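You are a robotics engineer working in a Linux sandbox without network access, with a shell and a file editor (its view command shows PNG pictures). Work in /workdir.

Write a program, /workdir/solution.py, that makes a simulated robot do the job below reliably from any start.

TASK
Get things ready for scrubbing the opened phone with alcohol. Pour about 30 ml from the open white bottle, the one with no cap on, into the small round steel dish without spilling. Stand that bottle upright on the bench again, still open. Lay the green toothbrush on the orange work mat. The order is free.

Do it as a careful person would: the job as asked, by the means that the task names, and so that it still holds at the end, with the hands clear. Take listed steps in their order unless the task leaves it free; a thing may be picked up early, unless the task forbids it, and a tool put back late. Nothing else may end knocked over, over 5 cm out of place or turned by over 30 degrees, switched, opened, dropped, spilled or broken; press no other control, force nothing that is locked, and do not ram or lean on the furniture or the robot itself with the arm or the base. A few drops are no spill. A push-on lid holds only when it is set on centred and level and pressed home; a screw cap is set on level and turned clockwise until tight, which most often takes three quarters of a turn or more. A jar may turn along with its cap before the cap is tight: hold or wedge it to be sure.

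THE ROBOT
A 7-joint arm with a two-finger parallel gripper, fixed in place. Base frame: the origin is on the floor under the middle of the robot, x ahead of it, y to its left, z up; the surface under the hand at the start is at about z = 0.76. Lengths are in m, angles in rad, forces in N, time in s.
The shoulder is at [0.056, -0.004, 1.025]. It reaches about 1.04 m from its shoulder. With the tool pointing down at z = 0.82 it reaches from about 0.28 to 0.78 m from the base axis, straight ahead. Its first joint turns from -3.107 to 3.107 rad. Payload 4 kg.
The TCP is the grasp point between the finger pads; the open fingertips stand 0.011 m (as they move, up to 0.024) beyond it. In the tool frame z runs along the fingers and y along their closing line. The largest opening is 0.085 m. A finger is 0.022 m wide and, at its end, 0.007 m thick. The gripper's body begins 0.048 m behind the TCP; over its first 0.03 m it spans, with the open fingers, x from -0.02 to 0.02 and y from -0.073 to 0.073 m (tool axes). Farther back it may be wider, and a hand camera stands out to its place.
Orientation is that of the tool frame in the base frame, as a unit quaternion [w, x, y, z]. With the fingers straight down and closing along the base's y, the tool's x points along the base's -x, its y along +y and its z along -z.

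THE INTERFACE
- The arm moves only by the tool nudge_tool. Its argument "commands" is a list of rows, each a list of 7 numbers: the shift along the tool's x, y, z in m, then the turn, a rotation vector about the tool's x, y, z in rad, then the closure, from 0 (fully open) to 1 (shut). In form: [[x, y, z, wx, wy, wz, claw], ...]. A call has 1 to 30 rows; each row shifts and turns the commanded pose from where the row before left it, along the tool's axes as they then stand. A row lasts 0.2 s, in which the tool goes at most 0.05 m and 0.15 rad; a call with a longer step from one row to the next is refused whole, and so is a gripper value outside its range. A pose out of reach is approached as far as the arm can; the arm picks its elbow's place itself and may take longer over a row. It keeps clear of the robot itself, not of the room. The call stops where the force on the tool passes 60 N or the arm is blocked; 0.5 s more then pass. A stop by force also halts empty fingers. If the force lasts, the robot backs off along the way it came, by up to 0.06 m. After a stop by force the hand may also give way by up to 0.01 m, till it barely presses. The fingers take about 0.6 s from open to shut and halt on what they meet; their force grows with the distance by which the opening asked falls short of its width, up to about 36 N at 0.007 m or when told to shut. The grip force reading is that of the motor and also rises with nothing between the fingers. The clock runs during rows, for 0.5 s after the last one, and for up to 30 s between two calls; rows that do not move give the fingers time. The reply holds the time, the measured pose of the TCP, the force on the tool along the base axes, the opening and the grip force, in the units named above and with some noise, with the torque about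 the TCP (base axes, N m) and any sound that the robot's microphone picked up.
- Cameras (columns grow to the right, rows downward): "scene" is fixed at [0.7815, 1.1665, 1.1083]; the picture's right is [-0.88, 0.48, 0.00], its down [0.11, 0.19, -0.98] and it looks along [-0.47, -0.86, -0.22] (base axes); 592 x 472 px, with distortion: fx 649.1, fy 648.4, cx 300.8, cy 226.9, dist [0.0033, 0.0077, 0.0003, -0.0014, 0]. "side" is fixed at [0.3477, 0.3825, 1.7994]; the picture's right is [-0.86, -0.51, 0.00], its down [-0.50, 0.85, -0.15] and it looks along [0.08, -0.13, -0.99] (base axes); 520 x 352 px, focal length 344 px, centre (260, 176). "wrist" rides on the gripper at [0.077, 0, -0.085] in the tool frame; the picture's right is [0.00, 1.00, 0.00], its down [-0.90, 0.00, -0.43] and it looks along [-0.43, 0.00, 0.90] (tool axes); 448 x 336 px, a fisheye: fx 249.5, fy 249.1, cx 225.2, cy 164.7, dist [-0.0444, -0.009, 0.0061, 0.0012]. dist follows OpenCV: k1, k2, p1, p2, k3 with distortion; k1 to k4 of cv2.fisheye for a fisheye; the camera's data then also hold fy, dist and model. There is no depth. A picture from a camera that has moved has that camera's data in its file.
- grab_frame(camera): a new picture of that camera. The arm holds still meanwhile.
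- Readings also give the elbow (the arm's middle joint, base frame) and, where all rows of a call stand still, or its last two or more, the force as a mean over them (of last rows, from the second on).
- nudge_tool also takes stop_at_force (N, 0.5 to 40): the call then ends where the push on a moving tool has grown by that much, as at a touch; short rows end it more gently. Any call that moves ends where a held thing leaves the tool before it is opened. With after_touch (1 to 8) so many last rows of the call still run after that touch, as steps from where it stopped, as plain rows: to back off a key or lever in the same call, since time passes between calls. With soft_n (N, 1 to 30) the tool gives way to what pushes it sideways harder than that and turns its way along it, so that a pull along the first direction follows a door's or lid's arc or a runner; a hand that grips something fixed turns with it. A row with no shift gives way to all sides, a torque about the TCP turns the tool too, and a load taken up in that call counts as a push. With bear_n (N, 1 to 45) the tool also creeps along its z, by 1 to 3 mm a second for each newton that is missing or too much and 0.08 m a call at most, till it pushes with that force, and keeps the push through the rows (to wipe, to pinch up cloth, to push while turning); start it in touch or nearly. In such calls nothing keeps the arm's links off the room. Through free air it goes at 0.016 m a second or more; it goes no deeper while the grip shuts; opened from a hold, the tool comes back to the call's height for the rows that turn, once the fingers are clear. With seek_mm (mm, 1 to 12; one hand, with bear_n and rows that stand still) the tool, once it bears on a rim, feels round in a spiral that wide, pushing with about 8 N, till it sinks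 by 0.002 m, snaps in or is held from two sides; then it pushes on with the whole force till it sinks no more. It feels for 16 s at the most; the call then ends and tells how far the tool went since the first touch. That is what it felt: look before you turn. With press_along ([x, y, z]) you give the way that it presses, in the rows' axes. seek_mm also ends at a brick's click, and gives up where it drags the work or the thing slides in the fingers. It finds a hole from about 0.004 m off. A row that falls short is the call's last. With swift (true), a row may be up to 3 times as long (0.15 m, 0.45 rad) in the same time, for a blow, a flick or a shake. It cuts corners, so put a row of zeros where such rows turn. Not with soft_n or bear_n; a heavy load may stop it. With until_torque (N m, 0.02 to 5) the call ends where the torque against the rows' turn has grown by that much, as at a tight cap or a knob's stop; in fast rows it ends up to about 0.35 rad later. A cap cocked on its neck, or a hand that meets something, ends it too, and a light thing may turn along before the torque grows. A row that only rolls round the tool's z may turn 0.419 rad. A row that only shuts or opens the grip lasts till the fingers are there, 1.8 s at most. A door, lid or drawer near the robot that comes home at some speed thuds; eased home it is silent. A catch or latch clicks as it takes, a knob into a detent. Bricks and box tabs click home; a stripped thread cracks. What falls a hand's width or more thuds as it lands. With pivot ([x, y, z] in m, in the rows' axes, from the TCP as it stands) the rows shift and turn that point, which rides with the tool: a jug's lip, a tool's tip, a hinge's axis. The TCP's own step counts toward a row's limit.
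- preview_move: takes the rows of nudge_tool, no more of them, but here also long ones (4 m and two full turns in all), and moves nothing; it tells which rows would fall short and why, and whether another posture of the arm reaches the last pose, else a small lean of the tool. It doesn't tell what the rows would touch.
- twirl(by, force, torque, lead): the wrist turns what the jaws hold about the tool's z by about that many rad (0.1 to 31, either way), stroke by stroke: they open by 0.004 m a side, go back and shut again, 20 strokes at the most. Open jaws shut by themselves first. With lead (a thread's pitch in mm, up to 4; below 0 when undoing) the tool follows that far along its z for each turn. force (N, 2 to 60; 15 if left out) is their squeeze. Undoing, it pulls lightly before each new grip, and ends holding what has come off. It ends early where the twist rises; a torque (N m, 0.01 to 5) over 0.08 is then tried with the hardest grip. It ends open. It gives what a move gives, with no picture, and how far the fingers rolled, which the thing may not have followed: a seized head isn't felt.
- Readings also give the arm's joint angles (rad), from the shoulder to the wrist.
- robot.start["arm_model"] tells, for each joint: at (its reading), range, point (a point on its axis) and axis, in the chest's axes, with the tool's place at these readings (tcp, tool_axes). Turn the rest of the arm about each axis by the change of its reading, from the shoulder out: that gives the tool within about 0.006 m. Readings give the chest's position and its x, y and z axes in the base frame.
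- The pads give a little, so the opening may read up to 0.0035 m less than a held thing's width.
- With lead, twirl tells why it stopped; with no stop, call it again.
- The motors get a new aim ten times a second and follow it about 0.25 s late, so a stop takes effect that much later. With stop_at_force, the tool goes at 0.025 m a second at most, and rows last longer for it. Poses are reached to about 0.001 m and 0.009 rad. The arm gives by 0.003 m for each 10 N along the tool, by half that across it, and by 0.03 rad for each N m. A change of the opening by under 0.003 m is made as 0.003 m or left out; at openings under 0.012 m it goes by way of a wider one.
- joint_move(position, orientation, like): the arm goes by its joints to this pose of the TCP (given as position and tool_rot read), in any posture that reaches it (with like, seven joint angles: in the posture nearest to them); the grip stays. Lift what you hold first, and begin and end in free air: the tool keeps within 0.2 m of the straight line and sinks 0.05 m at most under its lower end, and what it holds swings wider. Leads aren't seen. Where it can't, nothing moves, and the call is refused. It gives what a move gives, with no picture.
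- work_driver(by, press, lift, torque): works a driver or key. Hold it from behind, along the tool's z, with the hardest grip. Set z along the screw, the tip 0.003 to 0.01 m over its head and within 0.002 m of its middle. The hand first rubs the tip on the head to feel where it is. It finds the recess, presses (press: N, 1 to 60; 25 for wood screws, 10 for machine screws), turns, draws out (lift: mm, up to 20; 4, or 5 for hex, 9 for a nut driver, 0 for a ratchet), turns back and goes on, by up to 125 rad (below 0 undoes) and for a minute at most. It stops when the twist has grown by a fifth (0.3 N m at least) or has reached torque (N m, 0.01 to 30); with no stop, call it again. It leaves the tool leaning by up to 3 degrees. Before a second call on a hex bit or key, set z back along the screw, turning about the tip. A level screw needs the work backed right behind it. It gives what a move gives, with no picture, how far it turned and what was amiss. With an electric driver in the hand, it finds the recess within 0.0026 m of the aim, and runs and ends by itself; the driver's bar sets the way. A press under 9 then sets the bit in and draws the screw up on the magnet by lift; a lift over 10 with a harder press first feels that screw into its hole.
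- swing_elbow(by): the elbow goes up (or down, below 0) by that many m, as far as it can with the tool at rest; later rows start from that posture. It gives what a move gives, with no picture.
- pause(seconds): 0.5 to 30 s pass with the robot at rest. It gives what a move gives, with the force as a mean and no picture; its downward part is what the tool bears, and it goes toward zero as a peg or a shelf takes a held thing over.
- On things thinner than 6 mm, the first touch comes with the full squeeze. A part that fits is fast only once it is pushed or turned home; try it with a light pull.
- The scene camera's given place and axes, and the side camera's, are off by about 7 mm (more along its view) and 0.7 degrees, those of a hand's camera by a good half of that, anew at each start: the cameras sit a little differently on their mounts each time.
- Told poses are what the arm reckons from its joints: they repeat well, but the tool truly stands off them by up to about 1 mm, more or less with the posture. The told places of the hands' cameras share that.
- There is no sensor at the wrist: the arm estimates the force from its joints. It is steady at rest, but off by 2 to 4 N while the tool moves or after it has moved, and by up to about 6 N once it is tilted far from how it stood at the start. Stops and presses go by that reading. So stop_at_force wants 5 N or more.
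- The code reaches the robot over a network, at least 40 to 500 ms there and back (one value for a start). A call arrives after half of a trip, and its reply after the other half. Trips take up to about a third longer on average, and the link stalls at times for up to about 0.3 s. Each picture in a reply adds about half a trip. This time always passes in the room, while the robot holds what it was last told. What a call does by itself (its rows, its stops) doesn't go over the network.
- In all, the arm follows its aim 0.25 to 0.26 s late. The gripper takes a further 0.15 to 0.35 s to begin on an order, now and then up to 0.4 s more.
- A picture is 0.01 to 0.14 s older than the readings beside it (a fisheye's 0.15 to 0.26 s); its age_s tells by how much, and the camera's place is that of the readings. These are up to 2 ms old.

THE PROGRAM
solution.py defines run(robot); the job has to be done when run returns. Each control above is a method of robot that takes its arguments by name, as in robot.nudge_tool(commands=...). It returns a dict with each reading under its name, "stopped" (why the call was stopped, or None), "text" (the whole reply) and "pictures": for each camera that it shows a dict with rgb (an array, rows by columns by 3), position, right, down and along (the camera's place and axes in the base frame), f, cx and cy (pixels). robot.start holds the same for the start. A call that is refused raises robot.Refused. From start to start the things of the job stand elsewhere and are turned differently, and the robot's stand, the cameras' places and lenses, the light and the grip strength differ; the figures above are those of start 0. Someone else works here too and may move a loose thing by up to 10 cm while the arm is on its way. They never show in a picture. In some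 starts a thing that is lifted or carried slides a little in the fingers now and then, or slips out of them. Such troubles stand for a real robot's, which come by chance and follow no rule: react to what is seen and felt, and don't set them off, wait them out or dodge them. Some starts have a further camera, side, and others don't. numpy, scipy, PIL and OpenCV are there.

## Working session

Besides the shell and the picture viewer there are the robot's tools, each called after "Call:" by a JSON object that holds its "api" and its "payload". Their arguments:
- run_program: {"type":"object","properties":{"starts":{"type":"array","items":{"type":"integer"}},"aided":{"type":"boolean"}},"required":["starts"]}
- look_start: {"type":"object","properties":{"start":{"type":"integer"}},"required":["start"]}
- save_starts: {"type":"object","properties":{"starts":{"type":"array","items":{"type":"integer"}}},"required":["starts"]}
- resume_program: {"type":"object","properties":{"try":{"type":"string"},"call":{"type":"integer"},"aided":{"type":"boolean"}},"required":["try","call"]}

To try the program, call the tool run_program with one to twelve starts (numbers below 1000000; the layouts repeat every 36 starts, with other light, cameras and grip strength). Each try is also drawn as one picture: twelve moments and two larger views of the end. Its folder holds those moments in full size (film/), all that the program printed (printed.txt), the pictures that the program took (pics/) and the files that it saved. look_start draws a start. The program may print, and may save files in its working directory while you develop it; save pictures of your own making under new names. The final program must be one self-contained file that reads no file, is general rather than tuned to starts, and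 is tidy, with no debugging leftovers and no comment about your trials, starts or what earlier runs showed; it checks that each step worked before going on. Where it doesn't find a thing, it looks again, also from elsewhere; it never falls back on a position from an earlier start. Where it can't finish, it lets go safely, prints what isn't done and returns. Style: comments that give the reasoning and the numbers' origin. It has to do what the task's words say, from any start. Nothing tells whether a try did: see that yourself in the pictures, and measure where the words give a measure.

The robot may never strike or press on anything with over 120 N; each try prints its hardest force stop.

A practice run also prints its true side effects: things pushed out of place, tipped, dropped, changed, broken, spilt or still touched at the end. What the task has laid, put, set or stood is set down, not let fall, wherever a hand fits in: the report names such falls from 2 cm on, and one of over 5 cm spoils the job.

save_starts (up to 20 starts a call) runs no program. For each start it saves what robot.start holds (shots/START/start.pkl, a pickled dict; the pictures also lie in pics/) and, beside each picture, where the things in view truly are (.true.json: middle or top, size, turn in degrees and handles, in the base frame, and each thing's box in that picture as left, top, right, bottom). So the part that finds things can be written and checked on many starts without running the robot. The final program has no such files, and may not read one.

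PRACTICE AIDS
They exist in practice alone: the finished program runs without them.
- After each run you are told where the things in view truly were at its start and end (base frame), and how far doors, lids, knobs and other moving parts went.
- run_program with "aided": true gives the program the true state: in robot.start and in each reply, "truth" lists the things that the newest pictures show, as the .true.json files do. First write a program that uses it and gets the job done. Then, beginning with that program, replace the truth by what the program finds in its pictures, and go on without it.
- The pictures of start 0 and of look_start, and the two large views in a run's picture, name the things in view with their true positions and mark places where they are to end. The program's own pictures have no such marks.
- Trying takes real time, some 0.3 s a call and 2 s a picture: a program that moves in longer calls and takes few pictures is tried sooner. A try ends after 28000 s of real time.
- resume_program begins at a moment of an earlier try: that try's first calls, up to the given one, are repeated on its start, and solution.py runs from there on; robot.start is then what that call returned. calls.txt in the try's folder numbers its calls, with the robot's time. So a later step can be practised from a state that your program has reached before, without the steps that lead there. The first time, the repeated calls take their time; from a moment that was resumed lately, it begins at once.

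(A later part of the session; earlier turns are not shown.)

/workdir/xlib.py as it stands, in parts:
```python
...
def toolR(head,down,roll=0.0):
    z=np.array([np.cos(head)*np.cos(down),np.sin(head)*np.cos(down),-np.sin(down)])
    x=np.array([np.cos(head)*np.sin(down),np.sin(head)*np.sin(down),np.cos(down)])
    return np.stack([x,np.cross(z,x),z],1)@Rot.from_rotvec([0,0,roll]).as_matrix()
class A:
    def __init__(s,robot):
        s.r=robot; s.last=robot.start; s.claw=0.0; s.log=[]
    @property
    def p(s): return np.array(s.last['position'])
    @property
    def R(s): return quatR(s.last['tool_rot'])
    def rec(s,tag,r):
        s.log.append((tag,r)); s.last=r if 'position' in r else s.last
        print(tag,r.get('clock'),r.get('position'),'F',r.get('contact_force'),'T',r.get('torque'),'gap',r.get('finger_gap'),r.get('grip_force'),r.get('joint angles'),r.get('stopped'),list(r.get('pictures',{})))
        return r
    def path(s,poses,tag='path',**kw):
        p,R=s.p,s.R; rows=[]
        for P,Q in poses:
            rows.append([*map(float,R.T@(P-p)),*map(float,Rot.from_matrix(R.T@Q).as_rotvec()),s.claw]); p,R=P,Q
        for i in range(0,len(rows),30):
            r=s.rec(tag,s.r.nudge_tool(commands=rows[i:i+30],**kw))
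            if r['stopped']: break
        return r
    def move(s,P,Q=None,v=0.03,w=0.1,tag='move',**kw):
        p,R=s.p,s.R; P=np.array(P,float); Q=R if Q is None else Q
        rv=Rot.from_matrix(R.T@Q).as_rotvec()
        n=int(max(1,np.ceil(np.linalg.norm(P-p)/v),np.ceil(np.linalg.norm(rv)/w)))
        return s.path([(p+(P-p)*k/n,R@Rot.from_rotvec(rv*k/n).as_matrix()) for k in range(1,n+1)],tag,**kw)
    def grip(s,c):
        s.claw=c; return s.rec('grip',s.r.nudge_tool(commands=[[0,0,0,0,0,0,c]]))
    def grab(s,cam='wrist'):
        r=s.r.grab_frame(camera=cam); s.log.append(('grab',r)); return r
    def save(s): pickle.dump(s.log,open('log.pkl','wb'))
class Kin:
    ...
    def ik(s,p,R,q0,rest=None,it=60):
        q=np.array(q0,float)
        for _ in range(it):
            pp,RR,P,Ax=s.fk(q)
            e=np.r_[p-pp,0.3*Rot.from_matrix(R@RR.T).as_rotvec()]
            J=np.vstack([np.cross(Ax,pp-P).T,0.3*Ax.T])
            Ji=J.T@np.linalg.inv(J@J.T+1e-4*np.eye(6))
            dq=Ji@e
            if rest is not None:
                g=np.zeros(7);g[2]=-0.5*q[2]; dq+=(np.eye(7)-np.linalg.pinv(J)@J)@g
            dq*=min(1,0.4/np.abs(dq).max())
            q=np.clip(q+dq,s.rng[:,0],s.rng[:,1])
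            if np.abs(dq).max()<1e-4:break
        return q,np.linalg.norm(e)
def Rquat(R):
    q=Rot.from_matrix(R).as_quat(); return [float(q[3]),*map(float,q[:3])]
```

View /workdir/v/a.png

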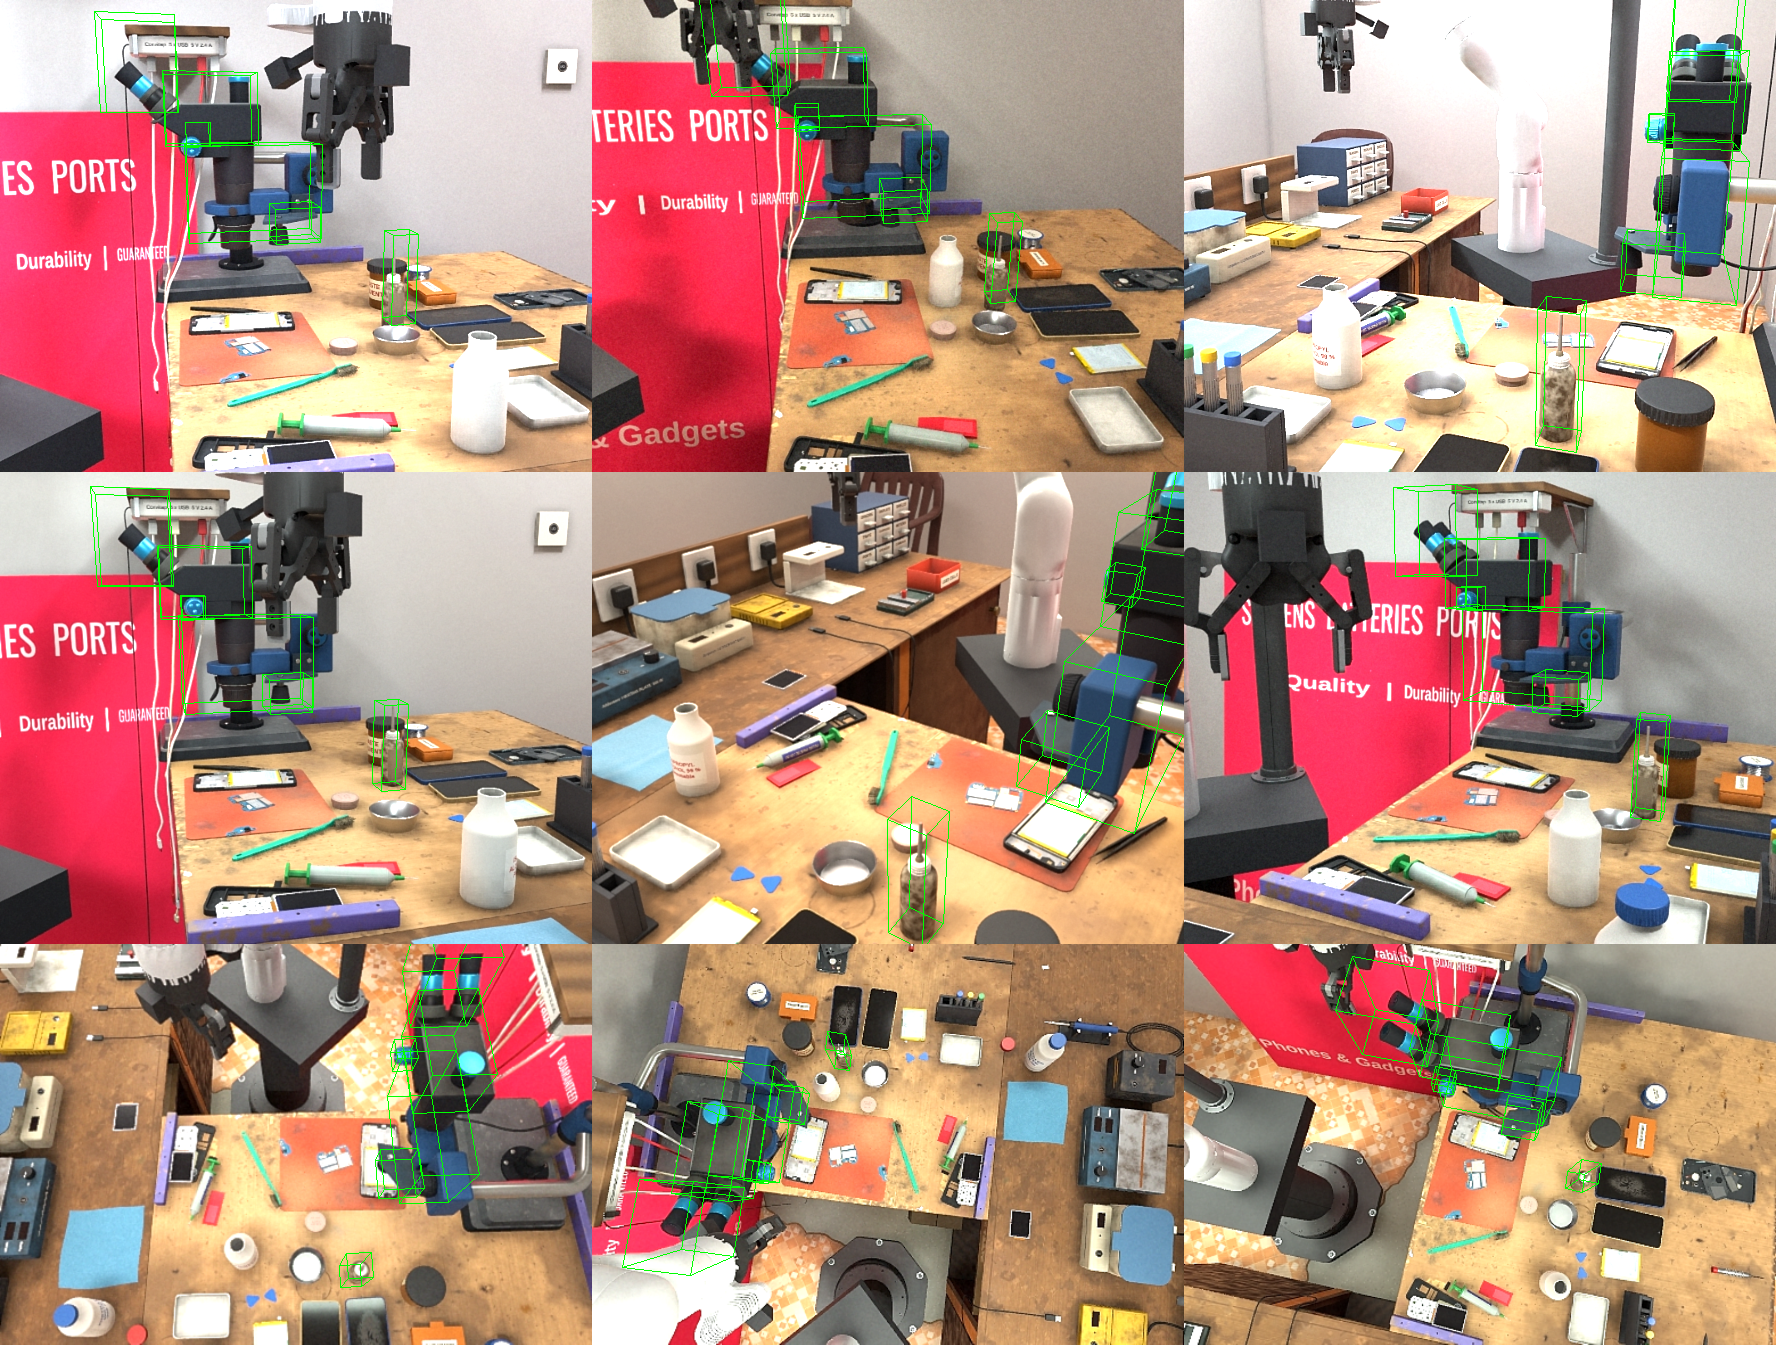

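```bash
cd /workdir; python3 - <<'E'
s=open('xlib.py').read()
s=s.replace("        print(tag,r.get('clock')","        if VERB: print(tag,r.get('clock')").replace("class A:","VERB=False\nclass A:").replace("g[2]=-0.5*q[2]","g[2]=0.5*(rest-q[2])")
s=s.replace("def save(s): pickle.dump(s.log,open('log.pkl','wb'))","def save(s): pickle.dump([('start',s.r.start)]+s.log,open('log.pkl','wb'))")
open('xlib.py','w').write(s)
E
cat > x1.py <<'E'
def run(robot):
    a=A(robot); k=Kin(robot.start)
    try:
        T={t['name']:t for t in robot.start['truth']}
        ya=np.radians(T['repair bench']['yaw']); o=np.array([*T['repair bench']['top'][:2],0]); u=np.array([np.cos(ya),np.sin(ya),0]); v=np.array([-np.sin(ya),np.cos(ya),0])
        def pose(U,V,z,h,p): return o+U*u+V*v+[0,0,z],toolR(ya+np.pi/2+np.radians(h),np.radians(p))
        U0=(a.p-o)@u
        if U0<-0.1:
            a.move(a.p+u*0.12-0.02*v); a.move(np.r_[pose(-0.05,-0.36,0,0,0)[0][:2],max(a.p[2],1.06)])
        views=[(0,-.34,1.06,0,65),(.10,-.28,1.02,15,55),(.08,-.14,1,10,55),(-.10,-.14,1,15,55),(-.12,-.28,1,10,55),(-.05,-.25,1,45,35),(-.02,-.15,1.05,50,30),(0,-.22,1,0,45)]
        P,R=pose(*views[0]); head=np.arctan2(P[1],P[0]-.06)
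        q,e=k.ik(P,R,[head-.4,.4,-.7,1.7,0,.7,0],-0.7)
        a.rec('jm',robot.joint_move(position=P.tolist(),orientation=Rquat(R),like=q.tolist())); a.grab()
        for w in views[1:]:
            a.move(*pose(*w),v=0.04,w=0.12); r=a.grab()
        T.update({t['name']:t for t in r['truth']})
        B=np.array(T['alcohol refill bottle']['centre'])
        head=np.arctan2(B[1],B[0]-.06)+0.1
        R=toolR(head,np.radians(40)); G=np.array([B[0],B[1],0.76+0.05])
        a.move(G-0.08*R[:,2]+[0,0,.08],R); a.grab()
        a.move(G-0.08*R[:,2],R); r=a.grab()
        T.update({t['name']:t for t in r['truth']})
        B2=np.array(T['alcohol refill bottle']['centre'])
        if np.linalg.norm(B2-B)>0.003: print('moved',B,B2); return
        r=a.move(G,R,v=0.015); a.grab()
        r=a.grip(1.0); a.grab()
        r=a.move(G+[0,0,.05],R,v=0.01); a.grab()
    finally:
        a.save()
E
cat xlib.py x1.py > solution.py
```

```text
(no output)
```

Call:
{"api": "run_program", "payload": {"starts": [1,2,3,6,8,13,15,17,22,26,28,38], "aided": true}}

```text
start 1: the program ran to its end; ended at 28 s after 26 calls; force stops 0; side effects: alcohol refill is still touched; picture: runs/006_start1/film.png
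truly, at the start (base frame, m): alcohol refill bottle middle [0.554, 0.44, 0.817], turned 163.0 degrees; steel dish middle [0.487, 0.541, 0.771], turned -19.0 degrees; repair bench top [0.63, 0.502, 0.76], turned -45.0 degrees; cleaning toothbrush middle [0.409, 0.336, 0.766], turned -109.0 degrees; silicone work mat middle [0.285, 0.449, 0.761], turned -47.0 degrees; zoom knob middle [0.177, 0.455, 1.045], turned to 0.0 degrees (shut 0.0, open 270.0); syringe plunger middle [0.473, 0.263, 0.771], slid to 0.0 (shut 0.0, open 0.019); cotton scrap middle [0.358, 0.216, 0.761]; foam gasket middle [0.461, 0.249, 0.76], turned -64.0 degrees; button phone housing middle [0.476, 0.211, 0.763], turned -62.0 degrees; button phone board middle [0.495, 0.203, 0.768], turned -51.0 degrees; charging board middle [0.338, 0.341, 0.763], turned -117.0 degrees; flux syringe middle [0.54, 0.296, 0.77], turned 27.0 degrees; microscope head middle [0.168, 0.525, 1.034], slid to -0.0003 (shut -0.02, open 0.02); plastic opening wedge middle [0.531, 0.328, 0.762], turned -57.0 degrees; focus knob middle [0.299, 0.608, 0.995], turned to -2.5 degrees (shut -180.0, open 180.0)
truly, at the end (base frame, m): alcohol refill bottle middle [0.555, 0.441, 0.867], turned 163.0 degrees; steel dish middle [0.487, 0.541, 0.771], turned -19.0 degrees; repair bench top [0.63, 0.502, 0.76], turned -45.0 degrees; cleaning toothbrush middle [0.409, 0.336, 0.766], turned -109.0 degrees; silicone work mat middle [0.285, 0.449, 0.761], turned -47.0 degrees; opening pick middle [0.599, 0.51, 0.761], turned 65.0 degrees; opening pick middle [0.571, 0.531, 0.761], turned -5.0 degrees; plastic opening wedge middle [0.531, 0.328, 0.762], turned -57.0 degrees; parts tray middle [0.682, 0.463, 0.767], turned -45.0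 degrees; tin lid middle [0.414, 0.496, 0.77], turned -45.0 degrees; solder paste tin middle [0.414, 0.496, 0.766], turned -45.0 degrees; flux syringe middle [0.54, 0.296, 0.77], turned 27.0 degrees; replacement battery middle [0.633, 0.591, 0.762], turned -42.0 degrees; star screwdriver middle [0.726, 0.551, 0.822], turned -45.0 degrees; bottle side middle [0.445, 0.609, 0.797], slid to -0.0 (shut 0.0, open 0.005); flat screwdriver middle [0.743, 0.534, 0.822], turned -45.0 degrees
truly, parts that move: zoom knob turns from 0 (shut) to 270 (open) degrees: 0 at the start, 0 to 0 on the way, 0 at the end; syringe plunger slides from 0 (shut) to 19 (open) mm: 0 at the start, 0 to 0 on the way, 0 at the end; microscope head slides from -20 (shut) to 20 (open) mm: -0.3 at the start, -0.3 to -0.3 on the way, -0.3 at the end; focus knob turns from -180 (shut) to 180 (open) degrees: -2.5 at the start, -2.5 to -2.5 on the way, -2.5 at the end; bottle side slides from 0 (shut) to 5 (open) mm: -0 at the start, -0 to -0 on the way, -0 at the end

start 2: the program ran to its end; ended at 29 s after 26 calls; force stops 0; side effects: alcohol refill is still touched; picture: runs/006_start2/film.png
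truly, at the start (base frame, m): alcohol refill bottle middle [0.568, 0.301, 0.817], turned 33.0 degrees; steel dish middle [0.438, 0.439, 0.771], turned -45.0 degrees; repair bench top [0.595, 0.396, 0.76], turned -45.0 degrees; cleaning toothbrush middle [0.374, 0.23, 0.766], turned -109.0 degrees; silicone work mat middle [0.25, 0.343, 0.761], turned -47.0 degrees; button phone board middle [0.46, 0.096, 0.768], turned -51.0 degrees; button phone housing middle [0.441, 0.105, 0.763], turned -62.0 degrees; syringe plunger middle [0.438, 0.157, 0.771], slid to 0.0 (shut 0.0, open 0.019); foam gasket middle [0.426, 0.143, 0.76], turned -64.0 degrees; small display middle [0.49, -0.065, 0.761], turned -44.0 degrees; flux syringe middle [0.504, 0.19, 0.77], turned 27.0 degrees; plastic opening wedge middle [0.496, 0.222, 0.762], turned -57.0 degrees; heating plate dial middle [0.7, -0.07, 0.821], turned to 0.0 degrees (shut 0.0, open 180.0); bath start button middle [0.579, -0.211, 0.81], slid to -0.0 (shut 0.0, open 0.002); charging board middle [0.303, 0.235, 0.763], turned -117.0 degrees; screen cloth middle [0.697, 0.121, 0.761], its own corners [[0.589, 0.118, 0.761], [0.698, 0.018, 0.761], [0.8, 0.123, 0.761], [0.692, 0.223, 0.761]], 100% lying open
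truly, at the end (base frame, m): alcohol refill bottle middle [0.569, 0.302, 0.867], turned 33.0 degrees; steel dish middle [0.438, 0.439, 0.771], turned -45.0 degrees; repair bench top [0.595, 0.396, 0.76], turned -45.0 degrees; cleaning toothbrush middle [0.374, 0.23, 0.766], turned -109.0 degrees; silicone work mat middle [0.25, 0.343, 0.761], turned -47.0 degrees; parts tray middle [0.647, 0.357, 0.767], turned -45.0 degrees; plastic opening wedge middle [0.496, 0.222, 0.762], turned -57.0 degrees; opening pick middle [0.564, 0.404, 0.761], turned 65.0 degrees; opening pick middle [0.536, 0.425, 0.761], turned -5.0 degrees; flux syringe middle [0.504, 0.19, 0.77], turned 27.0 degrees; flat screwdriver middle [0.707, 0.428, 0.822], turned -45.0 degrees; star screwdriver middle [0.69, 0.445, 0.822], turned -45.0 degrees; three-wing screwdriver middle [0.724, 0.411, 0.822], turned -45.0 degrees; bottle cap middle [0.749, 0.297, 0.766], turned -45.0 degrees; screwdriver rack middle [0.7, 0.439, 0.794], turned -45.0 degrees; replacement battery middle [0.597, 0.485, 0.762], turned -42.0 degrees
truly, parts that move: syringe plunger slides from 0 (shut) to 19 (open) mm: 0 at the start, 0 to 0 on the way, 0 at the end; heating plate dial turns from 0 (shut) to 180 (open) degrees: 0 at the start, 0 to 0 on the way, 0 at the end; bath start button slides from 0 (shut) to 2 (open) mm: -0 at the start, -0 to -0 on the way, -0 at the end; zoom knob turns from 0 (shut) to 270 (open) degrees: 0 at the start, 0 to 0 on the way, 0 at the end; microscope head slides from -20 (shut) to 20 (open) mm: -0.3 at the start, -0.3 to -0.3 on the way, -0.3 at the end; focus knob turns from -180 (shut) to 180 (open) degrees: -2.5 at the start, -2.5 to -2.5 on the way, -2.5 at the end; bottle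 side slides from 0 (shut) to 5 (open) mm: -0 at the start, -0 to -0 on the way, -0 at the end

start 3: the program ran to its end; ended at 34 s after 26 calls; force stops 0; side effects: alcohol refill is still touched; picture: runs/006_start3/film.png
truly, at the start (base frame, m): alcohol refill bottle middle [0.579, 0.351, 0.817], turned -152.0 degrees; steel dish middle [0.403, 0.544, 0.771], turned -45.0 degrees; repair bench top [0.559, 0.501, 0.76], turned -45.0 degrees; cleaning toothbrush middle [0.351, 0.36, 0.765], turned -114.0 degrees; silicone work mat middle [0.215, 0.449, 0.761], turned -47.0 degrees; flux syringe middle [0.469, 0.296, 0.77], turned 27.0 degrees; syringe plunger middle [0.403, 0.263, 0.771], slid to 0.0 (shut 0.0, open 0.019); plastic opening wedge middle [0.461, 0.328, 0.762], turned -57.0 degrees; button phone board middle [0.425, 0.202, 0.768], turned -51.0 degrees; foam gasket middle [0.39, 0.248, 0.76], turned -64.0 degrees; button phone housing middle [0.406, 0.211, 0.763], turned -62.0 degrees; bottle cap middle [0.746, 0.329, 0.892], turned -105.0 degrees; charging board middle [0.268, 0.341, 0.763], turned -117.0 degrees; cotton scrap middle [0.288, 0.216, 0.761]; tin lid middle [0.343, 0.496, 0.77], turned -45.0 degrees; solder paste tin middle [0.343, 0.496, 0.766], turned -45.0 degrees
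truly, at the end (base frame, m): alcohol refill bottle middle [0.58, 0.352, 0.867], turned -152.0 degrees; steel dish middle [0.403, 0.544, 0.771], turned -45.0 degrees; repair bench top [0.559, 0.501, 0.76], turned -45.0 degrees; cleaning toothbrush middle [0.351, 0.36, 0.765], turned -114.0 degrees; silicone work mat middle [0.215, 0.449, 0.761], turned -47.0 degrees; parts tray middle [0.612, 0.463, 0.767], turned -45.0 degrees; plastic opening wedge middle [0.461, 0.328, 0.762], turned -57.0 degrees; flux syringe middle [0.469, 0.296, 0.77], turned 27.0 degrees; bottle cap middle [0.714, 0.403, 0.766], turned -45.0 degrees; bottle cap middle [0.746, 0.329, 0.892], turned -105.0 degrees; distilled water bottle middle [0.746, 0.329, 0.827], turned -105.0 degrees; screen cloth middle [0.662, 0.227, 0.761], its own corners [[0.554, 0.223, 0.761], [0.663, 0.123, 0.761], [0.765, 0.229, 0.761], [0.657, 0.329, 0.761]], 100% lying open; opening pick middle [0.529, 0.51, 0.761], turned 65.0 degrees; three-wing screwdriver middle [0.689, 0.517, 0.822], turned -45.0 degrees; flat screwdriver middle [0.672, 0.534, 0.822], turned -45.0 degrees; star screwdriver middle [0.655, 0.551, 0.822], turned -45.0 degrees
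truly, parts that move: syringe plunger slides from 0 (shut) to 19 (open) mm: 0 at the start, 0 to 0 on the way, 0 at the end; zoom knob turns from 0 (shut) to 270 (open) degrees: 0 at the start, 0 to 0 on the way, 0 at the end; microscope head slides from -20 (shut) to 20 (open) mm: -0.3 at the start, -0.3 to -0.3 on the way, -0.3 at the end; focus knob turns from -180 (shut) to 180 (open) degrees: -2.5 at the start, -2.5 to -2.5 on the way, -2.5 at the end; bottle side slides from 0 (shut) to 5 (open) mm: -0 at the start, -0 to -0 on the way, -0 at the end

start 6: the program ran to its end; ended at 32 s after 26 calls; force stops 0; side effects: alcohol refill is still touched; picture: runs/006_start6/film.png
truly, at the start (base frame, m): alcohol refill bottle middle [0.69, 0.331, 0.817], turned 94.0 degrees; steel dish middle [0.544, 0.474, 0.771], turned -45.0 degrees; repair bench top [0.701, 0.431, 0.76], turned -45.0 degrees; cleaning toothbrush middle [0.48, 0.266, 0.766], turned -109.0 degrees; silicone work mat middle [0.356, 0.378, 0.761], turned -47.0 degrees; small display middle [0.596, -0.03, 0.761], turned -44.0 degrees; button phone board middle [0.566, 0.132, 0.768], turned -51.0 degrees; button phone housing middle [0.547, 0.141, 0.763], turned -62.0 degrees; bath lid middle [0.765, -0.206, 0.848], turned to -0.0 degrees (shut 0.0, open 100.0); heating plate dial middle [0.806, -0.035, 0.821], turned to 0.0 degrees (shut 0.0, open 180.0); large data plug middle [0.518, -0.242, 0.763], turned -45.0 degrees; cotton scrap middle [0.429, 0.146, 0.761]; foam gasket middle [0.532, 0.178, 0.76], turned -64.0 degrees; syringe plunger middle [0.544, 0.192, 0.771], slid to 0.0 (shut 0.0, open 0.019); ultrasonic bath middle [0.751, -0.192, 0.802],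 turned -135.0 degrees; flux syringe middle [0.61, 0.226, 0.77], turned 27.0 degrees
truly, at the end (base frame, m): alcohol refill bottle middle [0.691, 0.332, 0.868], turned 94.0 degrees; steel dish middle [0.544, 0.474, 0.771], turned -45.0 degrees; repair bench top [0.701, 0.431, 0.76], turned -45.0 degrees; cleaning toothbrush middle [0.48, 0.266, 0.766], turned -109.0 degrees; silicone work mat middle [0.356, 0.378, 0.761], turned -47.0 degrees; parts tray middle [0.753, 0.393, 0.767], turned -45.0 degrees; plastic opening wedge middle [0.602, 0.258, 0.762], turned -57.0 degrees; opening pick middle [0.67, 0.439, 0.761], turned 65.0 degrees; opening pick middle [0.642, 0.46, 0.761], turned -5.0 degrees; flux syringe middle [0.61, 0.226, 0.77], turned 27.0 degrees; flat screwdriver middle [0.813, 0.464, 0.822], turned -45.0 degrees; three-wing screwdriver middle [0.83, 0.446, 0.822], turned -45.0 degrees; star screwdriver middle [0.796, 0.48, 0.822], turned -45.0 degrees; bottle cap middle [0.855, 0.333, 0.766], turned -45.0 degrees; screwdriver rack middle [0.806, 0.474, 0.794], turned -45.0 degrees; replacement battery middle [0.703, 0.52, 0.762], turned -42.0 degrees
truly, parts that move: bath lid turns from 0 (shut) to 100 (open) degrees: -0 at the start, -0 to -0 on the way, -0 at the end; heating plate dial turns from 0 (shut) to 180 (open) degrees: 0 at the start, 0 to 0 on the way, 0 at the end; syringe plunger slides from 0 (shut) to 19 (open) mm: 0 at the start, 0 to 0 on the way, 0 at the end; zoom knob turns from 0 (shut) to 270 (open) degrees: 0 at the start, 0 to 0 on the way, 0 at the end; microscope head slides from -20 (shut) to 20 (open) mm: -0.3 at the start, -0.3 to -0.3 on the way, -0.3 at the end; focus knob turns from -180 (shut) to 180 (open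) degrees: -2.5 at the start, -2.5 to -2.5 on the way, -2.5 at the end; bottle side slides from 0 (shut) to 5 (open) mm: -0 at the start, -0 to -0 on the way, -0 at the end

start 8: the program ran to its end; ended at 32 s after 28 calls; force stops 0; side effects: alcohol refill is still touched; picture: runs/006_start8/film.png
truly, at the start (base frame, m): alcohol refill bottle middle [0.569, 0.519, 0.817], turned 132.0 degrees; steel dish middle [0.544, 0.615, 0.771], turned -45.0 degrees; repair bench top [0.701, 0.572, 0.76], turned -45.0 degrees; cleaning toothbrush middle [0.48, 0.407, 0.766], turned -109.0 degrees; silicone work mat middle [0.356, 0.52, 0.761], turned -47.0 degrees; zoom knob middle [0.248, 0.525, 1.045], turned to 0.0 degrees (shut 0.0, open 270.0); microscope head middle [0.239, 0.596, 1.034], slid to -0.0003 (shut -0.02, open 0.02); white usb plug middle [0.086, 0.612, 1.176], turned -45.0 degrees; cream usb plug middle [0.119, 0.631, 1.176], turned -45.0 degrees; short white charging lead middle [0.078, 0.606, 0.88]; red usb plug middle [0.152, 0.665, 1.176], turned -45.0 degrees; red charging lead middle [0.128, 0.615, 0.838]; long white charging lead middle [0.136, 0.619, 0.832]; white usb plug middle [0.168, 0.68, 1.176], turned -45.0 degrees; ring light lead middle [0.174, 0.682, 0.916]; cream charging lead middle [0.111, 0.608, 0.806]
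truly, at the end (base frame, m): alcohol refill bottle middle [0.569, 0.519, 0.867], turned 132.0 degrees; steel dish middle [0.544, 0.615, 0.771], turned -45.0 degrees; repair bench top [0.701, 0.572, 0.76], turned -45.0 degrees; cleaning toothbrush middle [0.48, 0.407, 0.766], turned -109.0 degrees; silicone work mat middle [0.356, 0.52, 0.761], turned -47.0 degrees; tin lid middle [0.485, 0.567, 0.77], turned -45.0 degrees; solder paste tin middle [0.485, 0.567, 0.766], turned -45.0 degrees; opening pick middle [0.642, 0.602, 0.761], turned -5.0 degrees; opening pick middle [0.67, 0.581, 0.761], turned 65.0 degrees; plastic opening wedge middle [0.602, 0.399, 0.762], turned -57.0 degrees; bottle side middle [0.515, 0.68, 0.797], slid to -0.0 (shut 0.0, open 0.005); spout cap middle [0.505, 0.69, 0.867], turned -45.0 degrees; flux syringe middle [0.61, 0.367, 0.77], turned 27.0 degrees; alcohol squeeze bottle middle [0.505, 0.69, 0.802], turned -45.0 degrees; syringe plunger middle [0.544, 0.334, 0.771], slid to 0.0 (shut 0.0, open 0.019); parts tray middle [0.753, 0.534, 0.767], turned -45.0 degrees
truly, parts that move: zoom knob turns from 0 (shut) to 270 (open) degrees: 0 at the start, 0 to 0 on the way, 0 at the end; microscope head slides from -20 (shut) to 20 (open) mm: -0.3 at the start, -0.3 to -0.3 on the way, -0.3 at the end; syringe plunger slides from 0 (shut) to 19 (open) mm: 0 at the start, 0 to 0 on the way, 0 at the end; focus knob turns from -180 (shut) to 180 (open) degrees: -2.5 at the start, -2.5 to -2.5 on the way, -2.5 at the end; bottle side slides from 0 (shut) to 5 (open) mm: -0 at the start, -0 to -0 on the way, -0 at the end

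start 13: the program ran to its end; ended at 39 s after 28 calls; force stops 0; side effects: alcohol refill is still touched; picture: runs/006_start13/film.png
truly, at the start (base frame, m): alcohol refill bottle middle [0.469, 0.451, 0.817], turned 75.0 degrees; steel dish middle [0.412, 0.543, 0.771], turned 180.0 degrees; repair bench top [0.559, 0.502, 0.76], turned -45.0 degrees; cleaning toothbrush middle [0.349, 0.333, 0.766], turned -101.0 degrees; silicone work mat middle [0.215, 0.449, 0.761], turned -47.0 degrees; zoom knob middle [0.107, 0.455, 1.045], turned to 0.0 degrees (shut 0.0, open 270.0); microscope head middle [0.097, 0.525, 1.034], slid to -0.0003 (shut -0.02, open 0.02); focus knob middle [0.229, 0.608, 0.995], turned to -2.5 degrees (shut -180.0, open 180.0); microscope boom middle [0.138, 0.668, 0.987], turned to -0.0 degrees (shut 0.0, open 40.0); white usb plug middle [0.027, 0.61, 1.176], turned -45.0 degrees; red usb plug middle [0.011, 0.594, 1.176], turned -45.0 degrees; cream usb plug middle [-0.022, 0.561, 1.176], turned -45.0 degrees; phone main board middle [0.218, 0.435, 0.763], turned -28.0 degrees; charging board middle [0.268, 0.341, 0.763], turned -117.0 degrees; white usb plug middle [-0.055, 0.542, 1.176], turned -45.0 degrees; ring light lead middle [0.032, 0.611, 0.916]
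truly, at the end (base frame, m): alcohol refill bottle middle [0.469, 0.45, 0.867], turned 75.0 degrees; steel dish middle [0.412, 0.543, 0.771], turned 180.0 degrees; repair bench top [0.559, 0.502, 0.76], turned -45.0 degrees; cleaning toothbrush middle [0.349, 0.333, 0.766], turned -101.0 degrees; silicone work mat middle [0.215, 0.449, 0.761], turned -47.0 degrees; opening pick middle [0.501, 0.531, 0.761], turned -5.0 degrees; opening pick middle [0.528, 0.51, 0.761], turned 65.0 degrees; plastic opening wedge middle [0.46, 0.328, 0.762], turned -57.0 degrees; tin lid middle [0.343, 0.496, 0.77], turned -45.0 degrees; solder paste tin middle [0.343, 0.496, 0.766], turned -45.0 degrees; parts tray middle [0.611, 0.463, 0.767], turned -45.0 degrees; flux syringe middle [0.469, 0.296, 0.77], turned 27.0 degrees; replacement battery middle [0.562, 0.591, 0.762], turned -42.0 degrees; bottle side middle [0.374, 0.609, 0.797], slid to -0.0 (shut 0.0, open 0.005); spout cap middle [0.364, 0.619, 0.867], turned -45.0 degrees; alcohol squeeze bottle middle [0.364, 0.619, 0.802], turned -45.0 degrees
truly, parts that move: zoom knob turns from 0 (shut) to 270 (open) degrees: 0 at the start, 0 to 0 on the way, 0 at the end; microscope head slides from -20 (shut) to 20 (open) mm: -0.3 at the start, -0.3 to -0.3 on the way, -0.3 at the end; focus knob turns from -180 (shut) to 180 (open) degrees: -2.5 at the start, -2.5 to -2.5 on the way, -2.5 at the end; microscope boom turns from 0 (shut) to 40 (open) degrees: -0 at the start, -0 to -0 on the way, -0 at the end; syringe plunger slides from 0 (shut) to 19 (open) mm: 0 at the start, 0 to 0 on the way, 0 at the end; heating plate dial turns from 0 (shut) to 180 (open) degrees: 0 at the start, 0 to 0 on the way, 0 at the end;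 bottle side slides from 0 (shut) to 5 (open) mm: -0 at the start, -0 to -0 on the way, -0 at the end

start 15: the program ran to its end; ended at 38 s after 28 calls; force stops 0; side effects: alcohol refill is still touched; picture: runs/006_start15/film.png
truly, at the start (base frame, m): alcohol refill bottle middle [0.68, 0.265, 0.817], turned 148.0 degrees; steel dish middle [0.359, 0.511, 0.771], turned -38.0 degrees; repair bench top [0.63, 0.431, 0.76], turned -45.0 degrees; cleaning toothbrush middle [0.409, 0.265, 0.766], turned -109.0 degrees; silicone work mat middle [0.285, 0.378, 0.761], turned -47.0 degrees; zoom knob middle [0.178, 0.384, 1.045], turned to 0.0 degrees (shut 0.0, open 270.0); microscope head middle [0.168, 0.455, 1.034], slid to -0.0003 (shut -0.02, open 0.02); focus knob middle [0.3, 0.538, 0.995], turned to -2.5 degrees (shut -180.0, open 180.0); phone main board middle [0.289, 0.364, 0.763], turned -28.0 degrees; charging board middle [0.339, 0.27, 0.763], turned -117.0 degrees; tin lid middle [0.414, 0.425, 0.77], turned -45.0 degrees; solder paste tin middle [0.414, 0.425, 0.766], turned -45.0 degrees; microscope boom middle [0.209, 0.597, 0.987], turned to -0.0 degrees (shut 0.0, open 40.0); phone battery middle [0.239, 0.442, 0.766], turned -51.0 degrees; opened phone middle [0.227, 0.432, 0.765], turned -51.0 degrees; spout cap middle [0.435, 0.548, 0.867], turned -45.0 degrees
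truly, at the end (base frame, m): alcohol refill bottle middle [0.68, 0.266, 0.867], turned 148.0 degrees; steel dish middle [0.359, 0.511, 0.771], turned -38.0 degrees; repair bench top [0.63, 0.431, 0.76], turned -45.0 degrees; cleaning toothbrush middle [0.409, 0.265, 0.766], turned -109.0 degrees; silicone work mat middle [0.285, 0.378, 0.761], turned -47.0 degrees; bottle cap middle [0.817, 0.258, 0.892], turned -105.0 degrees; distilled water bottle middle [0.817, 0.258, 0.827], turned -105.0 degrees; bottle cap middle [0.785, 0.332, 0.766], turned -45.0 degrees; screen cloth middle [0.732, 0.156, 0.761], its own corners [[0.625, 0.153, 0.761], [0.733, 0.053, 0.761], [0.836, 0.159, 0.761], [0.727, 0.259, 0.761]], 100% lying open; parts tray middle [0.682, 0.392, 0.767], turned -45.0 degrees; plastic opening wedge middle [0.531, 0.257, 0.762], turned -57.0 degrees; flux syringe middle [0.54, 0.225, 0.77], turned 27.0 degrees; three-wing screwdriver middle [0.76, 0.446, 0.822], turned -45.0 degrees; flat screwdriver middle [0.743, 0.463, 0.822], turned -45.0 degrees; opening pick middle [0.599, 0.439, 0.761], turned 65.0 degrees; star screwdriver middle [0.726, 0.48, 0.822], turned -45.0 degrees
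truly, parts that move: zoom knob turns from 0 (shut) to 270 (open) degrees: 0 at the start, 0 to 0 on the way, 0 at the end; microscope head slides from -20 (shut) to 20 (open) mm: -0.3 at the start, -0.3 to -0.3 on the way, -0.3 at the end; focus knob turns from -180 (shut) to 180 (open) degrees: -2.5 at the start, -2.5 to -2.5 on the way, -2.5 at the end; microscope boom turns from 0 (shut) to 40 (open) degrees: -0 at the start, -0 to -0 on the way, -0 at the end; syringe plunger slides from 0 (shut) to 19 (open) mm: 0 at the start, 0 to 0 on the way, 0 at the end; bottle side slides from 0 (shut) to 5 (open) mm: -0 at the start, -0 to -0 on the way, -0 at the end

start 17: the program ran to its end; ended at 29 s after 26 calls; force stops 0; side effects: alcohol refill is still touched; picture: runs/006_start17/film.png
truly, at the start (base frame, m): alcohol refill bottle middle [0.711, 0.432, 0.817], turned 55.0 degrees; steel dish middle [0.58, 0.58, 0.771], turned -45.0 degrees; repair bench top [0.736, 0.537, 0.76], turned -45.0 degrees; cleaning toothbrush middle [0.515, 0.372, 0.766], turned -109.0 degrees; silicone work mat middle [0.391, 0.484, 0.761], turned -47.0 degrees; small display middle [0.632, 0.077, 0.761], turned -44.0 degrees; large data plug middle [0.553, -0.136, 0.763], turned -45.0 degrees; black data lead middle [0.424, -0.066, 0.715]; cotton scrap middle [0.464, 0.252, 0.761]; small data plug middle [0.492, -0.196, 0.763], turned -45.0 degrees; button phone housing middle [0.582, 0.247, 0.763], turned -62.0 degrees; button phone board middle [0.601, 0.238, 0.768], turned -51.0 degrees; foam gasket middle [0.567, 0.284, 0.76], turned -64.0 degrees; booster button middle [0.586, -0.227, 0.784], slid to -0.0 (shut 0.0, open 0.002);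 syringe plunger middle [0.579, 0.298, 0.771], slid to 0.0 (shut 0.0, open 0.019); sprung vice jaw middle [0.348, -0.246, 0.778], slid to -0.0 (shut 0.0, open 0.06)
truly, at the end (base frame, m): alcohol refill bottle middle [0.71, 0.433, 0.867], turned 56.0 degrees; steel dish middle [0.58, 0.58, 0.771], turned -45.0 degrees; repair bench top [0.736, 0.537, 0.76], turned -45.0 degrees; cleaning toothbrush middle [0.515, 0.372, 0.766], turned -109.0 degrees; silicone work mat middle [0.391, 0.484, 0.761], turned -47.0 degrees; plastic opening wedge middle [0.637, 0.364, 0.762], turned -57.0 degrees; parts tray middle [0.788, 0.499, 0.767], turned -45.0 degrees; opening pick middle [0.705, 0.546, 0.761], turned 65.0 degrees; flux syringe middle [0.646, 0.332, 0.77], turned 27.0 degrees; opening pick middle [0.677, 0.566, 0.761], turned -5.0 degrees; flat screwdriver middle [0.849, 0.57, 0.822], turned -45.0 degrees; star screwdriver middle [0.832, 0.587, 0.822], turned -45.0 degrees; three-wing screwdriver middle [0.866, 0.553, 0.822], turned -45.0 degrees; bottle cap middle [0.891, 0.439, 0.766], turned -45.0 degrees; syringe plunger middle [0.579, 0.298, 0.771], slid to 0.0 (shut 0.0, open 0.019); screwdriver rack middle [0.841, 0.58, 0.794], turned -45.0 degrees
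truly, parts that move: booster button slides from 0 (shut) to 2 (open) mm: -0 at the start, -0 to -0 on the way, -0 at the end; syringe plunger slides from 0 (shut) to 19 (open) mm: 0 at the start, 0 to 0 on the way, 0 at the end; sprung vice jaw slides from 0 (shut) to 60 (open) mm: -0 at the start, -0 to -0 on the way, -0 at the end; zoom knob turns from 0 (shut) to 270 (open) degrees: 0 at the start, 0 to 0 on the way, 0 at the end; microscope head slides from -20 (shut) to 20 (open) mm: -0.3 at the start, -0.3 to -0.3 on the way, -0.3 at the end; focus knob turns from -180 (shut) to 180 (open) degrees: -2.5 at the start, -2.5 to -2.5 on the way, -2.5 at the end; bottle side slides from 0 (shut) to 5 (open) mm: -0 at the start, -0 to -0 on the way, -0 at the end

start 22: the program ran to its end; ended at 39 s after 28 calls; force stops 0; side effects: alcohol refill is still touched; picture: runs/006_start22/film.png
truly, at the start (base frame, m): alcohol refill bottle middle [0.74, 0.323, 0.817], turned -133.0 degrees; steel dish middle [0.509, 0.509, 0.771], turned -45.0 degrees; repair bench top [0.665, 0.466, 0.76], turned -45.0 degrees; cleaning toothbrush middle [0.444, 0.301, 0.766], turned -109.0 degrees; silicone work mat middle [0.321, 0.414, 0.761], turned -47.0 degrees; zoom knob middle [0.213, 0.419, 1.045], turned to 0.0 degrees (shut 0.0, open 270.0); microscope head middle [0.203, 0.49, 1.034], slid to -0.0003 (shut -0.02, open 0.02); focus knob middle [0.335, 0.573, 0.995], turned to -2.5 degrees (shut -180.0, open 180.0); cream usb plug middle [0.084, 0.525, 1.176], turned -45.0 degrees; red usb plug middle [0.117, 0.559, 1.176], turned -45.0 degrees; white usb plug middle [0.133, 0.574, 1.176], turned -45.0 degrees; white usb plug middle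 [0.051, 0.506, 1.176], turned -45.0 degrees; microscope boom middle [0.244, 0.633, 0.987], turned to -0.0 degrees (shut 0.0, open 40.0); ring light lead middle [0.138, 0.576, 0.916]; short white charging lead middle [0.043, 0.5, 0.88]; red charging lead middle [0.093, 0.509, 0.838]
truly, at the end (base frame, m): alcohol refill bottle middle [0.739, 0.322, 0.844], turned -138.0 degrees; steel dish middle [0.509, 0.509, 0.771], turned -45.0 degrees; repair bench top [0.665, 0.466, 0.76], turned -45.0 degrees; cleaning toothbrush middle [0.444, 0.301, 0.766], turned -109.0 degrees; silicone work mat middle [0.321, 0.414, 0.761], turned -47.0 degrees; bottle cap middle [0.852, 0.294, 0.892], turned -105.0 degrees; distilled water bottle middle [0.852, 0.294, 0.827], turned -105.0 degrees; bottle cap middle [0.82, 0.368, 0.766], turned -45.0 degrees; parts tray middle [0.718, 0.428, 0.767], turned -45.0 degrees; screen cloth middle [0.768, 0.192, 0.761], its own corners [[0.66, 0.188, 0.761], [0.769, 0.088, 0.761], [0.871, 0.194, 0.761], [0.762, 0.294, 0.761]], 100% lying open; three-wing screwdriver middle [0.795, 0.482, 0.822], turned -45.0 degrees; flat screwdriver middle [0.778, 0.499, 0.822], turned -45.0 degrees; star screwdriver middle [0.761, 0.516, 0.822], turned -45.0 degrees; plastic opening wedge middle [0.567, 0.293, 0.762], turned -57.0 degrees; screwdriver rack middle [0.771, 0.509, 0.794], turned -45.0 degrees; opening pick middle [0.634, 0.475, 0.761], turned 65.0 degrees
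truly, parts that move: zoom knob turns from 0 (shut) to 270 (open) degrees: 0 at the start, 0 to 0 on the way, 0 at the end; microscope head slides from -20 (shut) to 20 (open) mm: -0.3 at the start, -0.3 to -0.3 on the way, -0.3 at the end; focus knob turns from -180 (shut) to 180 (open) degrees: -2.5 at the start, -2.5 to -2.5 on the way, -2.5 at the end; microscope boom turns from 0 (shut) to 40 (open) degrees: -0 at the start, -0 to -0 on the way, -0 at the end; syringe plunger slides from 0 (shut) to 19 (open) mm: 0 at the start, 0 to 0 on the way, 0 at the end; bottle side slides from 0 (shut) to 5 (open) mm: -0 at the start, -0 to -0 on the way, -0 at the end

start 26: the program ran to its end; ended at 31 s after 26 calls; force stops 0; side effects: alcohol refill is still touched; picture: runs/006_start26/film.png
truly, at the start (base frame, m): alcohol refill bottle middle [0.616, 0.339, 0.817], turned -172.0 degrees; steel dish middle [0.444, 0.436, 0.771], turned -65.0 degrees; repair bench top [0.701, 0.36, 0.76], turned -45.0 degrees; cleaning toothbrush middle [0.48, 0.195, 0.766], turned -109.0 degrees; silicone work mat middle [0.356, 0.307, 0.761], turned -47.0 degrees; button phone housing middle [0.547, 0.07, 0.763], turned -62.0 degrees; button phone board middle [0.566, 0.061, 0.768], turned -51.0 degrees; cotton scrap middle [0.429, 0.075, 0.761]; syringe plunger middle [0.544, 0.121, 0.771], slid to 0.0 (shut 0.0, open 0.019); foam gasket middle [0.532, 0.107, 0.76], turned -64.0 degrees; flux syringe middle [0.611, 0.155, 0.77], turned 27.0 degrees; small display middle [0.596, -0.1, 0.761], turned -44.0 degrees; charging board middle [0.409, 0.2, 0.763], turned -117.0 degrees; plastic opening wedge middle [0.602, 0.187, 0.762], turned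 -57.0 degrees; heating plate dial middle [0.806, -0.106, 0.821], turned to 0.0 degrees (shut 0.0, open 180.0); bath start button middle [0.685, -0.247, 0.81], slid to -0.0 (shut 0.0, open 0.002)
truly, at the end (base frame, m): alcohol refill bottle middle [0.615, 0.339, 0.866], turned -172.0 degrees; steel dish middle [0.444, 0.436, 0.771], turned -65.0 degrees; repair bench top [0.701, 0.36, 0.76], turned -45.0 degrees; cleaning toothbrush middle [0.48, 0.195, 0.766], turned -109.0 degrees; silicone work mat middle [0.356, 0.307, 0.761], turned -47.0 degrees; opening pick middle [0.642, 0.389, 0.761], turned -5.0 degrees; opening pick middle [0.67, 0.369, 0.761], turned 65.0 degrees; tin lid middle [0.485, 0.354, 0.77], turned -45.0 degrees; solder paste tin middle [0.485, 0.354, 0.766], turned -45.0 degrees; parts tray middle [0.753, 0.322, 0.767], turned -45.0 degrees; replacement battery middle [0.704, 0.449, 0.762], turned -42.0 degrees; bottle side middle [0.516, 0.467, 0.797], slid to -0.0 (shut 0.0, open 0.005); spout cap middle [0.506, 0.477, 0.867], turned -45.0 degrees; plastic opening wedge middle [0.602, 0.187, 0.762], turned -57.0 degrees; alcohol squeeze bottle middle [0.506, 0.477, 0.802], turned -45.0 degrees; star screwdriver middle [0.797, 0.409, 0.822], turned -45.0 degrees
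truly, parts that move: syringe plunger slides from 0 (shut) to 19 (open) mm: 0 at the start, 0 to 0 on the way, 0 at the end; heating plate dial turns from 0 (shut) to 180 (open) degrees: 0 at the start, 0 to 0 on the way, 0 at the end; bath start button slides from 0 (shut) to 2 (open) mm: -0 at the start, -0 to -0 on the way, -0 at the end; zoom knob turns from 0 (shut) to 270 (open) degrees: 0 at the start, 0 to 0 on the way, 0 at the end; microscope head slides from -20 (shut) to 20 (open) mm: -0.3 at the start, -0.3 to -0.3 on the way, -0.3 at the end; focus knob turns from -180 (shut) to 180 (open) degrees: -2.5 at the start, -2.5 to -2.5 on the way, -2.5 at the end; bottle side slides from 0 (shut) to 5 (open) mm: -0 at the start, -0 to -0 on the way, -0 at the end

start 28: the program ran to its end; ended at 36 s after 28 calls; force stops 0; side effects: alcohol refill is still touched; picture: runs/006_start28/film.png
truly, at the start (base frame, m): alcohol refill bottle middle [0.64, 0.49, 0.817], turned 72.0 degrees; steel dish middle [0.58, 0.58, 0.771], turned -45.0 degrees; repair bench top [0.736, 0.537, 0.76], turned -45.0 degrees; cleaning toothbrush middle [0.515, 0.371, 0.766], turned -109.0 degrees; silicone work mat middle [0.392, 0.484, 0.761], turned -47.0 degrees; zoom knob middle [0.284, 0.49, 1.045], turned to 0.0 degrees (shut 0.0, open 270.0); white usb plug middle [0.122, 0.577, 1.176], turned -45.0 degrees; cream usb plug middle [0.155, 0.596, 1.176], turned -45.0 degrees; microscope head middle [0.274, 0.561, 1.034], slid to -0.0003 (shut -0.02, open 0.02); short white charging lead middle [0.113, 0.57, 0.88]; red usb plug middle [0.188, 0.629, 1.176], turned -45.0 degrees; white usb plug middle [0.204, 0.645, 1.176], turned -45.0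 degrees; red charging lead middle [0.164, 0.58, 0.838]; ring light lead middle [0.209, 0.647, 0.916]; long white charging lead middle [0.172, 0.583, 0.832]; cream charging lead middle [0.147, 0.572, 0.806]
truly, at the end (base frame, m): alcohol refill bottle middle [0.64, 0.489, 0.867], turned 72.0 degrees; steel dish middle [0.58, 0.58, 0.771], turned -45.0 degrees; repair bench top [0.736, 0.537, 0.76], turned -45.0 degrees; cleaning toothbrush middle [0.515, 0.371, 0.766], turned -109.0 degrees; silicone work mat middle [0.392, 0.484, 0.761], turned -47.0 degrees; opening pick middle [0.678, 0.566, 0.761], turned -5.0 degrees; opening pick middle [0.705, 0.545, 0.761], turned 65.0 degrees; tin lid middle [0.52, 0.531, 0.77], turned -45.0 degrees; plastic opening wedge middle [0.637, 0.363, 0.762], turned -57.0 degrees; solder paste tin middle [0.52, 0.531, 0.766], turned -45.0 degrees; parts tray middle [0.788, 0.499, 0.767], turned -45.0 degrees; bottle side middle [0.551, 0.644, 0.797], slid to -0.0 (shut 0.0, open 0.005); flux syringe middle [0.646, 0.332, 0.77], turned 27.0 degrees; spout cap middle [0.541, 0.654, 0.867], turned -45.0 degrees; replacement battery middle [0.739, 0.626, 0.762], turned -42.0 degrees; alcohol squeeze bottle middle [0.541, 0.654, 0.802], turned -45.0 degrees
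truly, parts that move: zoom knob turns from 0 (shut) to 270 (open) degrees: 0 at the start, 0 to 0 on the way, 0 at the end; microscope head slides from -20 (shut) to 20 (open) mm: -0.3 at the start, -0.3 to -0.3 on the way, -0.3 at the end; syringe plunger slides from 0 (shut) to 19 (open) mm: 0 at the start, 0 to 0 on the way, 0 at the end; focus knob turns from -180 (shut) to 180 (open) degrees: -2.5 at the start, -2.5 to -2.5 on the way, -2.5 at the end; bottle side slides from 0 (shut) to 5 (open) mm: -0 at the start, -0 to -0 on the way, -0 at the end

start 38: the program ran to its end; ended at 32 s after 26 calls; force stops 0; side effects: alcohol refill is still touched; picture: runs/006_start38/film.png
truly, at the start (base frame, m): alcohol refill bottle middle [0.568, 0.301, 0.817], turned 33.0 degrees; steel dish middle [0.438, 0.439, 0.771], turned -45.0 degrees; repair bench top [0.595, 0.396, 0.76], turned -45.0 degrees; cleaning toothbrush middle [0.374, 0.23, 0.766], turned -109.0 degrees; silicone work mat middle [0.25, 0.343, 0.761], turned -47.0 degrees; small display middle [0.49, -0.065, 0.761], turned -44.0 degrees; bath start button middle [0.579, -0.211, 0.81], slid to -0.0 (shut 0.0, open 0.002); button phone board middle [0.46, 0.096, 0.768], turned -51.0 degrees; heating plate dial middle [0.7, -0.07, 0.821], turned to 0.0 degrees (shut 0.0, open 180.0); bath lid middle [0.659, -0.241, 0.848], turned to -0.0 degrees (shut 0.0, open 100.0); button phone housing middle [0.441, 0.105, 0.763], turned -62.0 degrees; syringe plunger middle [0.438, 0.157, 0.771], slid to 0.0 (shut 0.0, open 0.019); foam gasket middle [0.426, 0.143, 0.76], turned -64.0 degrees; cotton scrap middle [0.323, 0.11, 0.761]; ultrasonic bath middle [0.645, -0.227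, 0.802], turned -135.0 degrees; large data plug middle [0.412, -0.277, 0.763], turned -45.0 degrees
truly, at the end (base frame, m): alcohol refill bottle middle [0.57, 0.302, 0.867], turned 33.0 degrees; steel dish middle [0.438, 0.439, 0.771], turned -45.0 degrees; repair bench top [0.595, 0.396, 0.76], turned -45.0 degrees; cleaning toothbrush middle [0.374, 0.23, 0.766], turned -109.0 degrees; silicone work mat middle [0.25, 0.343, 0.761], turned -47.0 degrees; parts tray middle [0.647, 0.357, 0.767], turned -45.0 degrees; plastic opening wedge middle [0.496, 0.222, 0.762], turned -57.0 degrees; opening pick middle [0.564, 0.404, 0.761], turned 65.0 degrees; opening pick middle [0.536, 0.425, 0.761], turned -5.0 degrees; flux syringe middle [0.504, 0.19, 0.77], turned 27.0 degrees; flat screwdriver middle [0.707, 0.428, 0.822], turned -45.0 degrees; star screwdriver middle [0.69, 0.445, 0.822], turned -45.0 degrees; three-wing screwdriver middle [0.724, 0.411, 0.822], turned -45.0 degrees; bottle cap middle [0.749, 0.297, 0.766], turned -45.0 degrees; screwdriver rack middle [0.7, 0.439, 0.794], turned -45.0 degrees; replacement battery middle [0.597, 0.485, 0.762], turned -42.0 degrees
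truly, parts that move: bath start button slides from 0 (shut) to 2 (open) mm: -0 at the start, -0 to -0 on the way, -0 at the end; heating plate dial turns from 0 (shut) to 180 (open) degrees: 0 at the start, 0 to 0 on the way, 0 at the end; bath lid turns from 0 (shut) to 100 (open) degrees: -0 at the start, -0 to -0 on the way, -0 at the end; syringe plunger slides from 0 (shut) to 19 (open) mm: 0 at the start, 0 to 0 on the way, 0 at the end; zoom knob turns from 0 (shut) to 270 (open) degrees: 0 at the start, 0 to 0 on the way, 0 at the end; microscope head slides from -20 (shut) to 20 (open) mm: -0.3 at the start, -0.3 to -0.3 on the way, -0.3 at the end; focus knob turns from -180 (shut) to 180 (open) degrees: -2.5 at the start, -2.5 to -2.5 on the way, -2.5 at the end; bottle side slides from 0 (shut) to 5 (open) mm: -0 at the start, -0 to -0 on the way, -0 at the end
```

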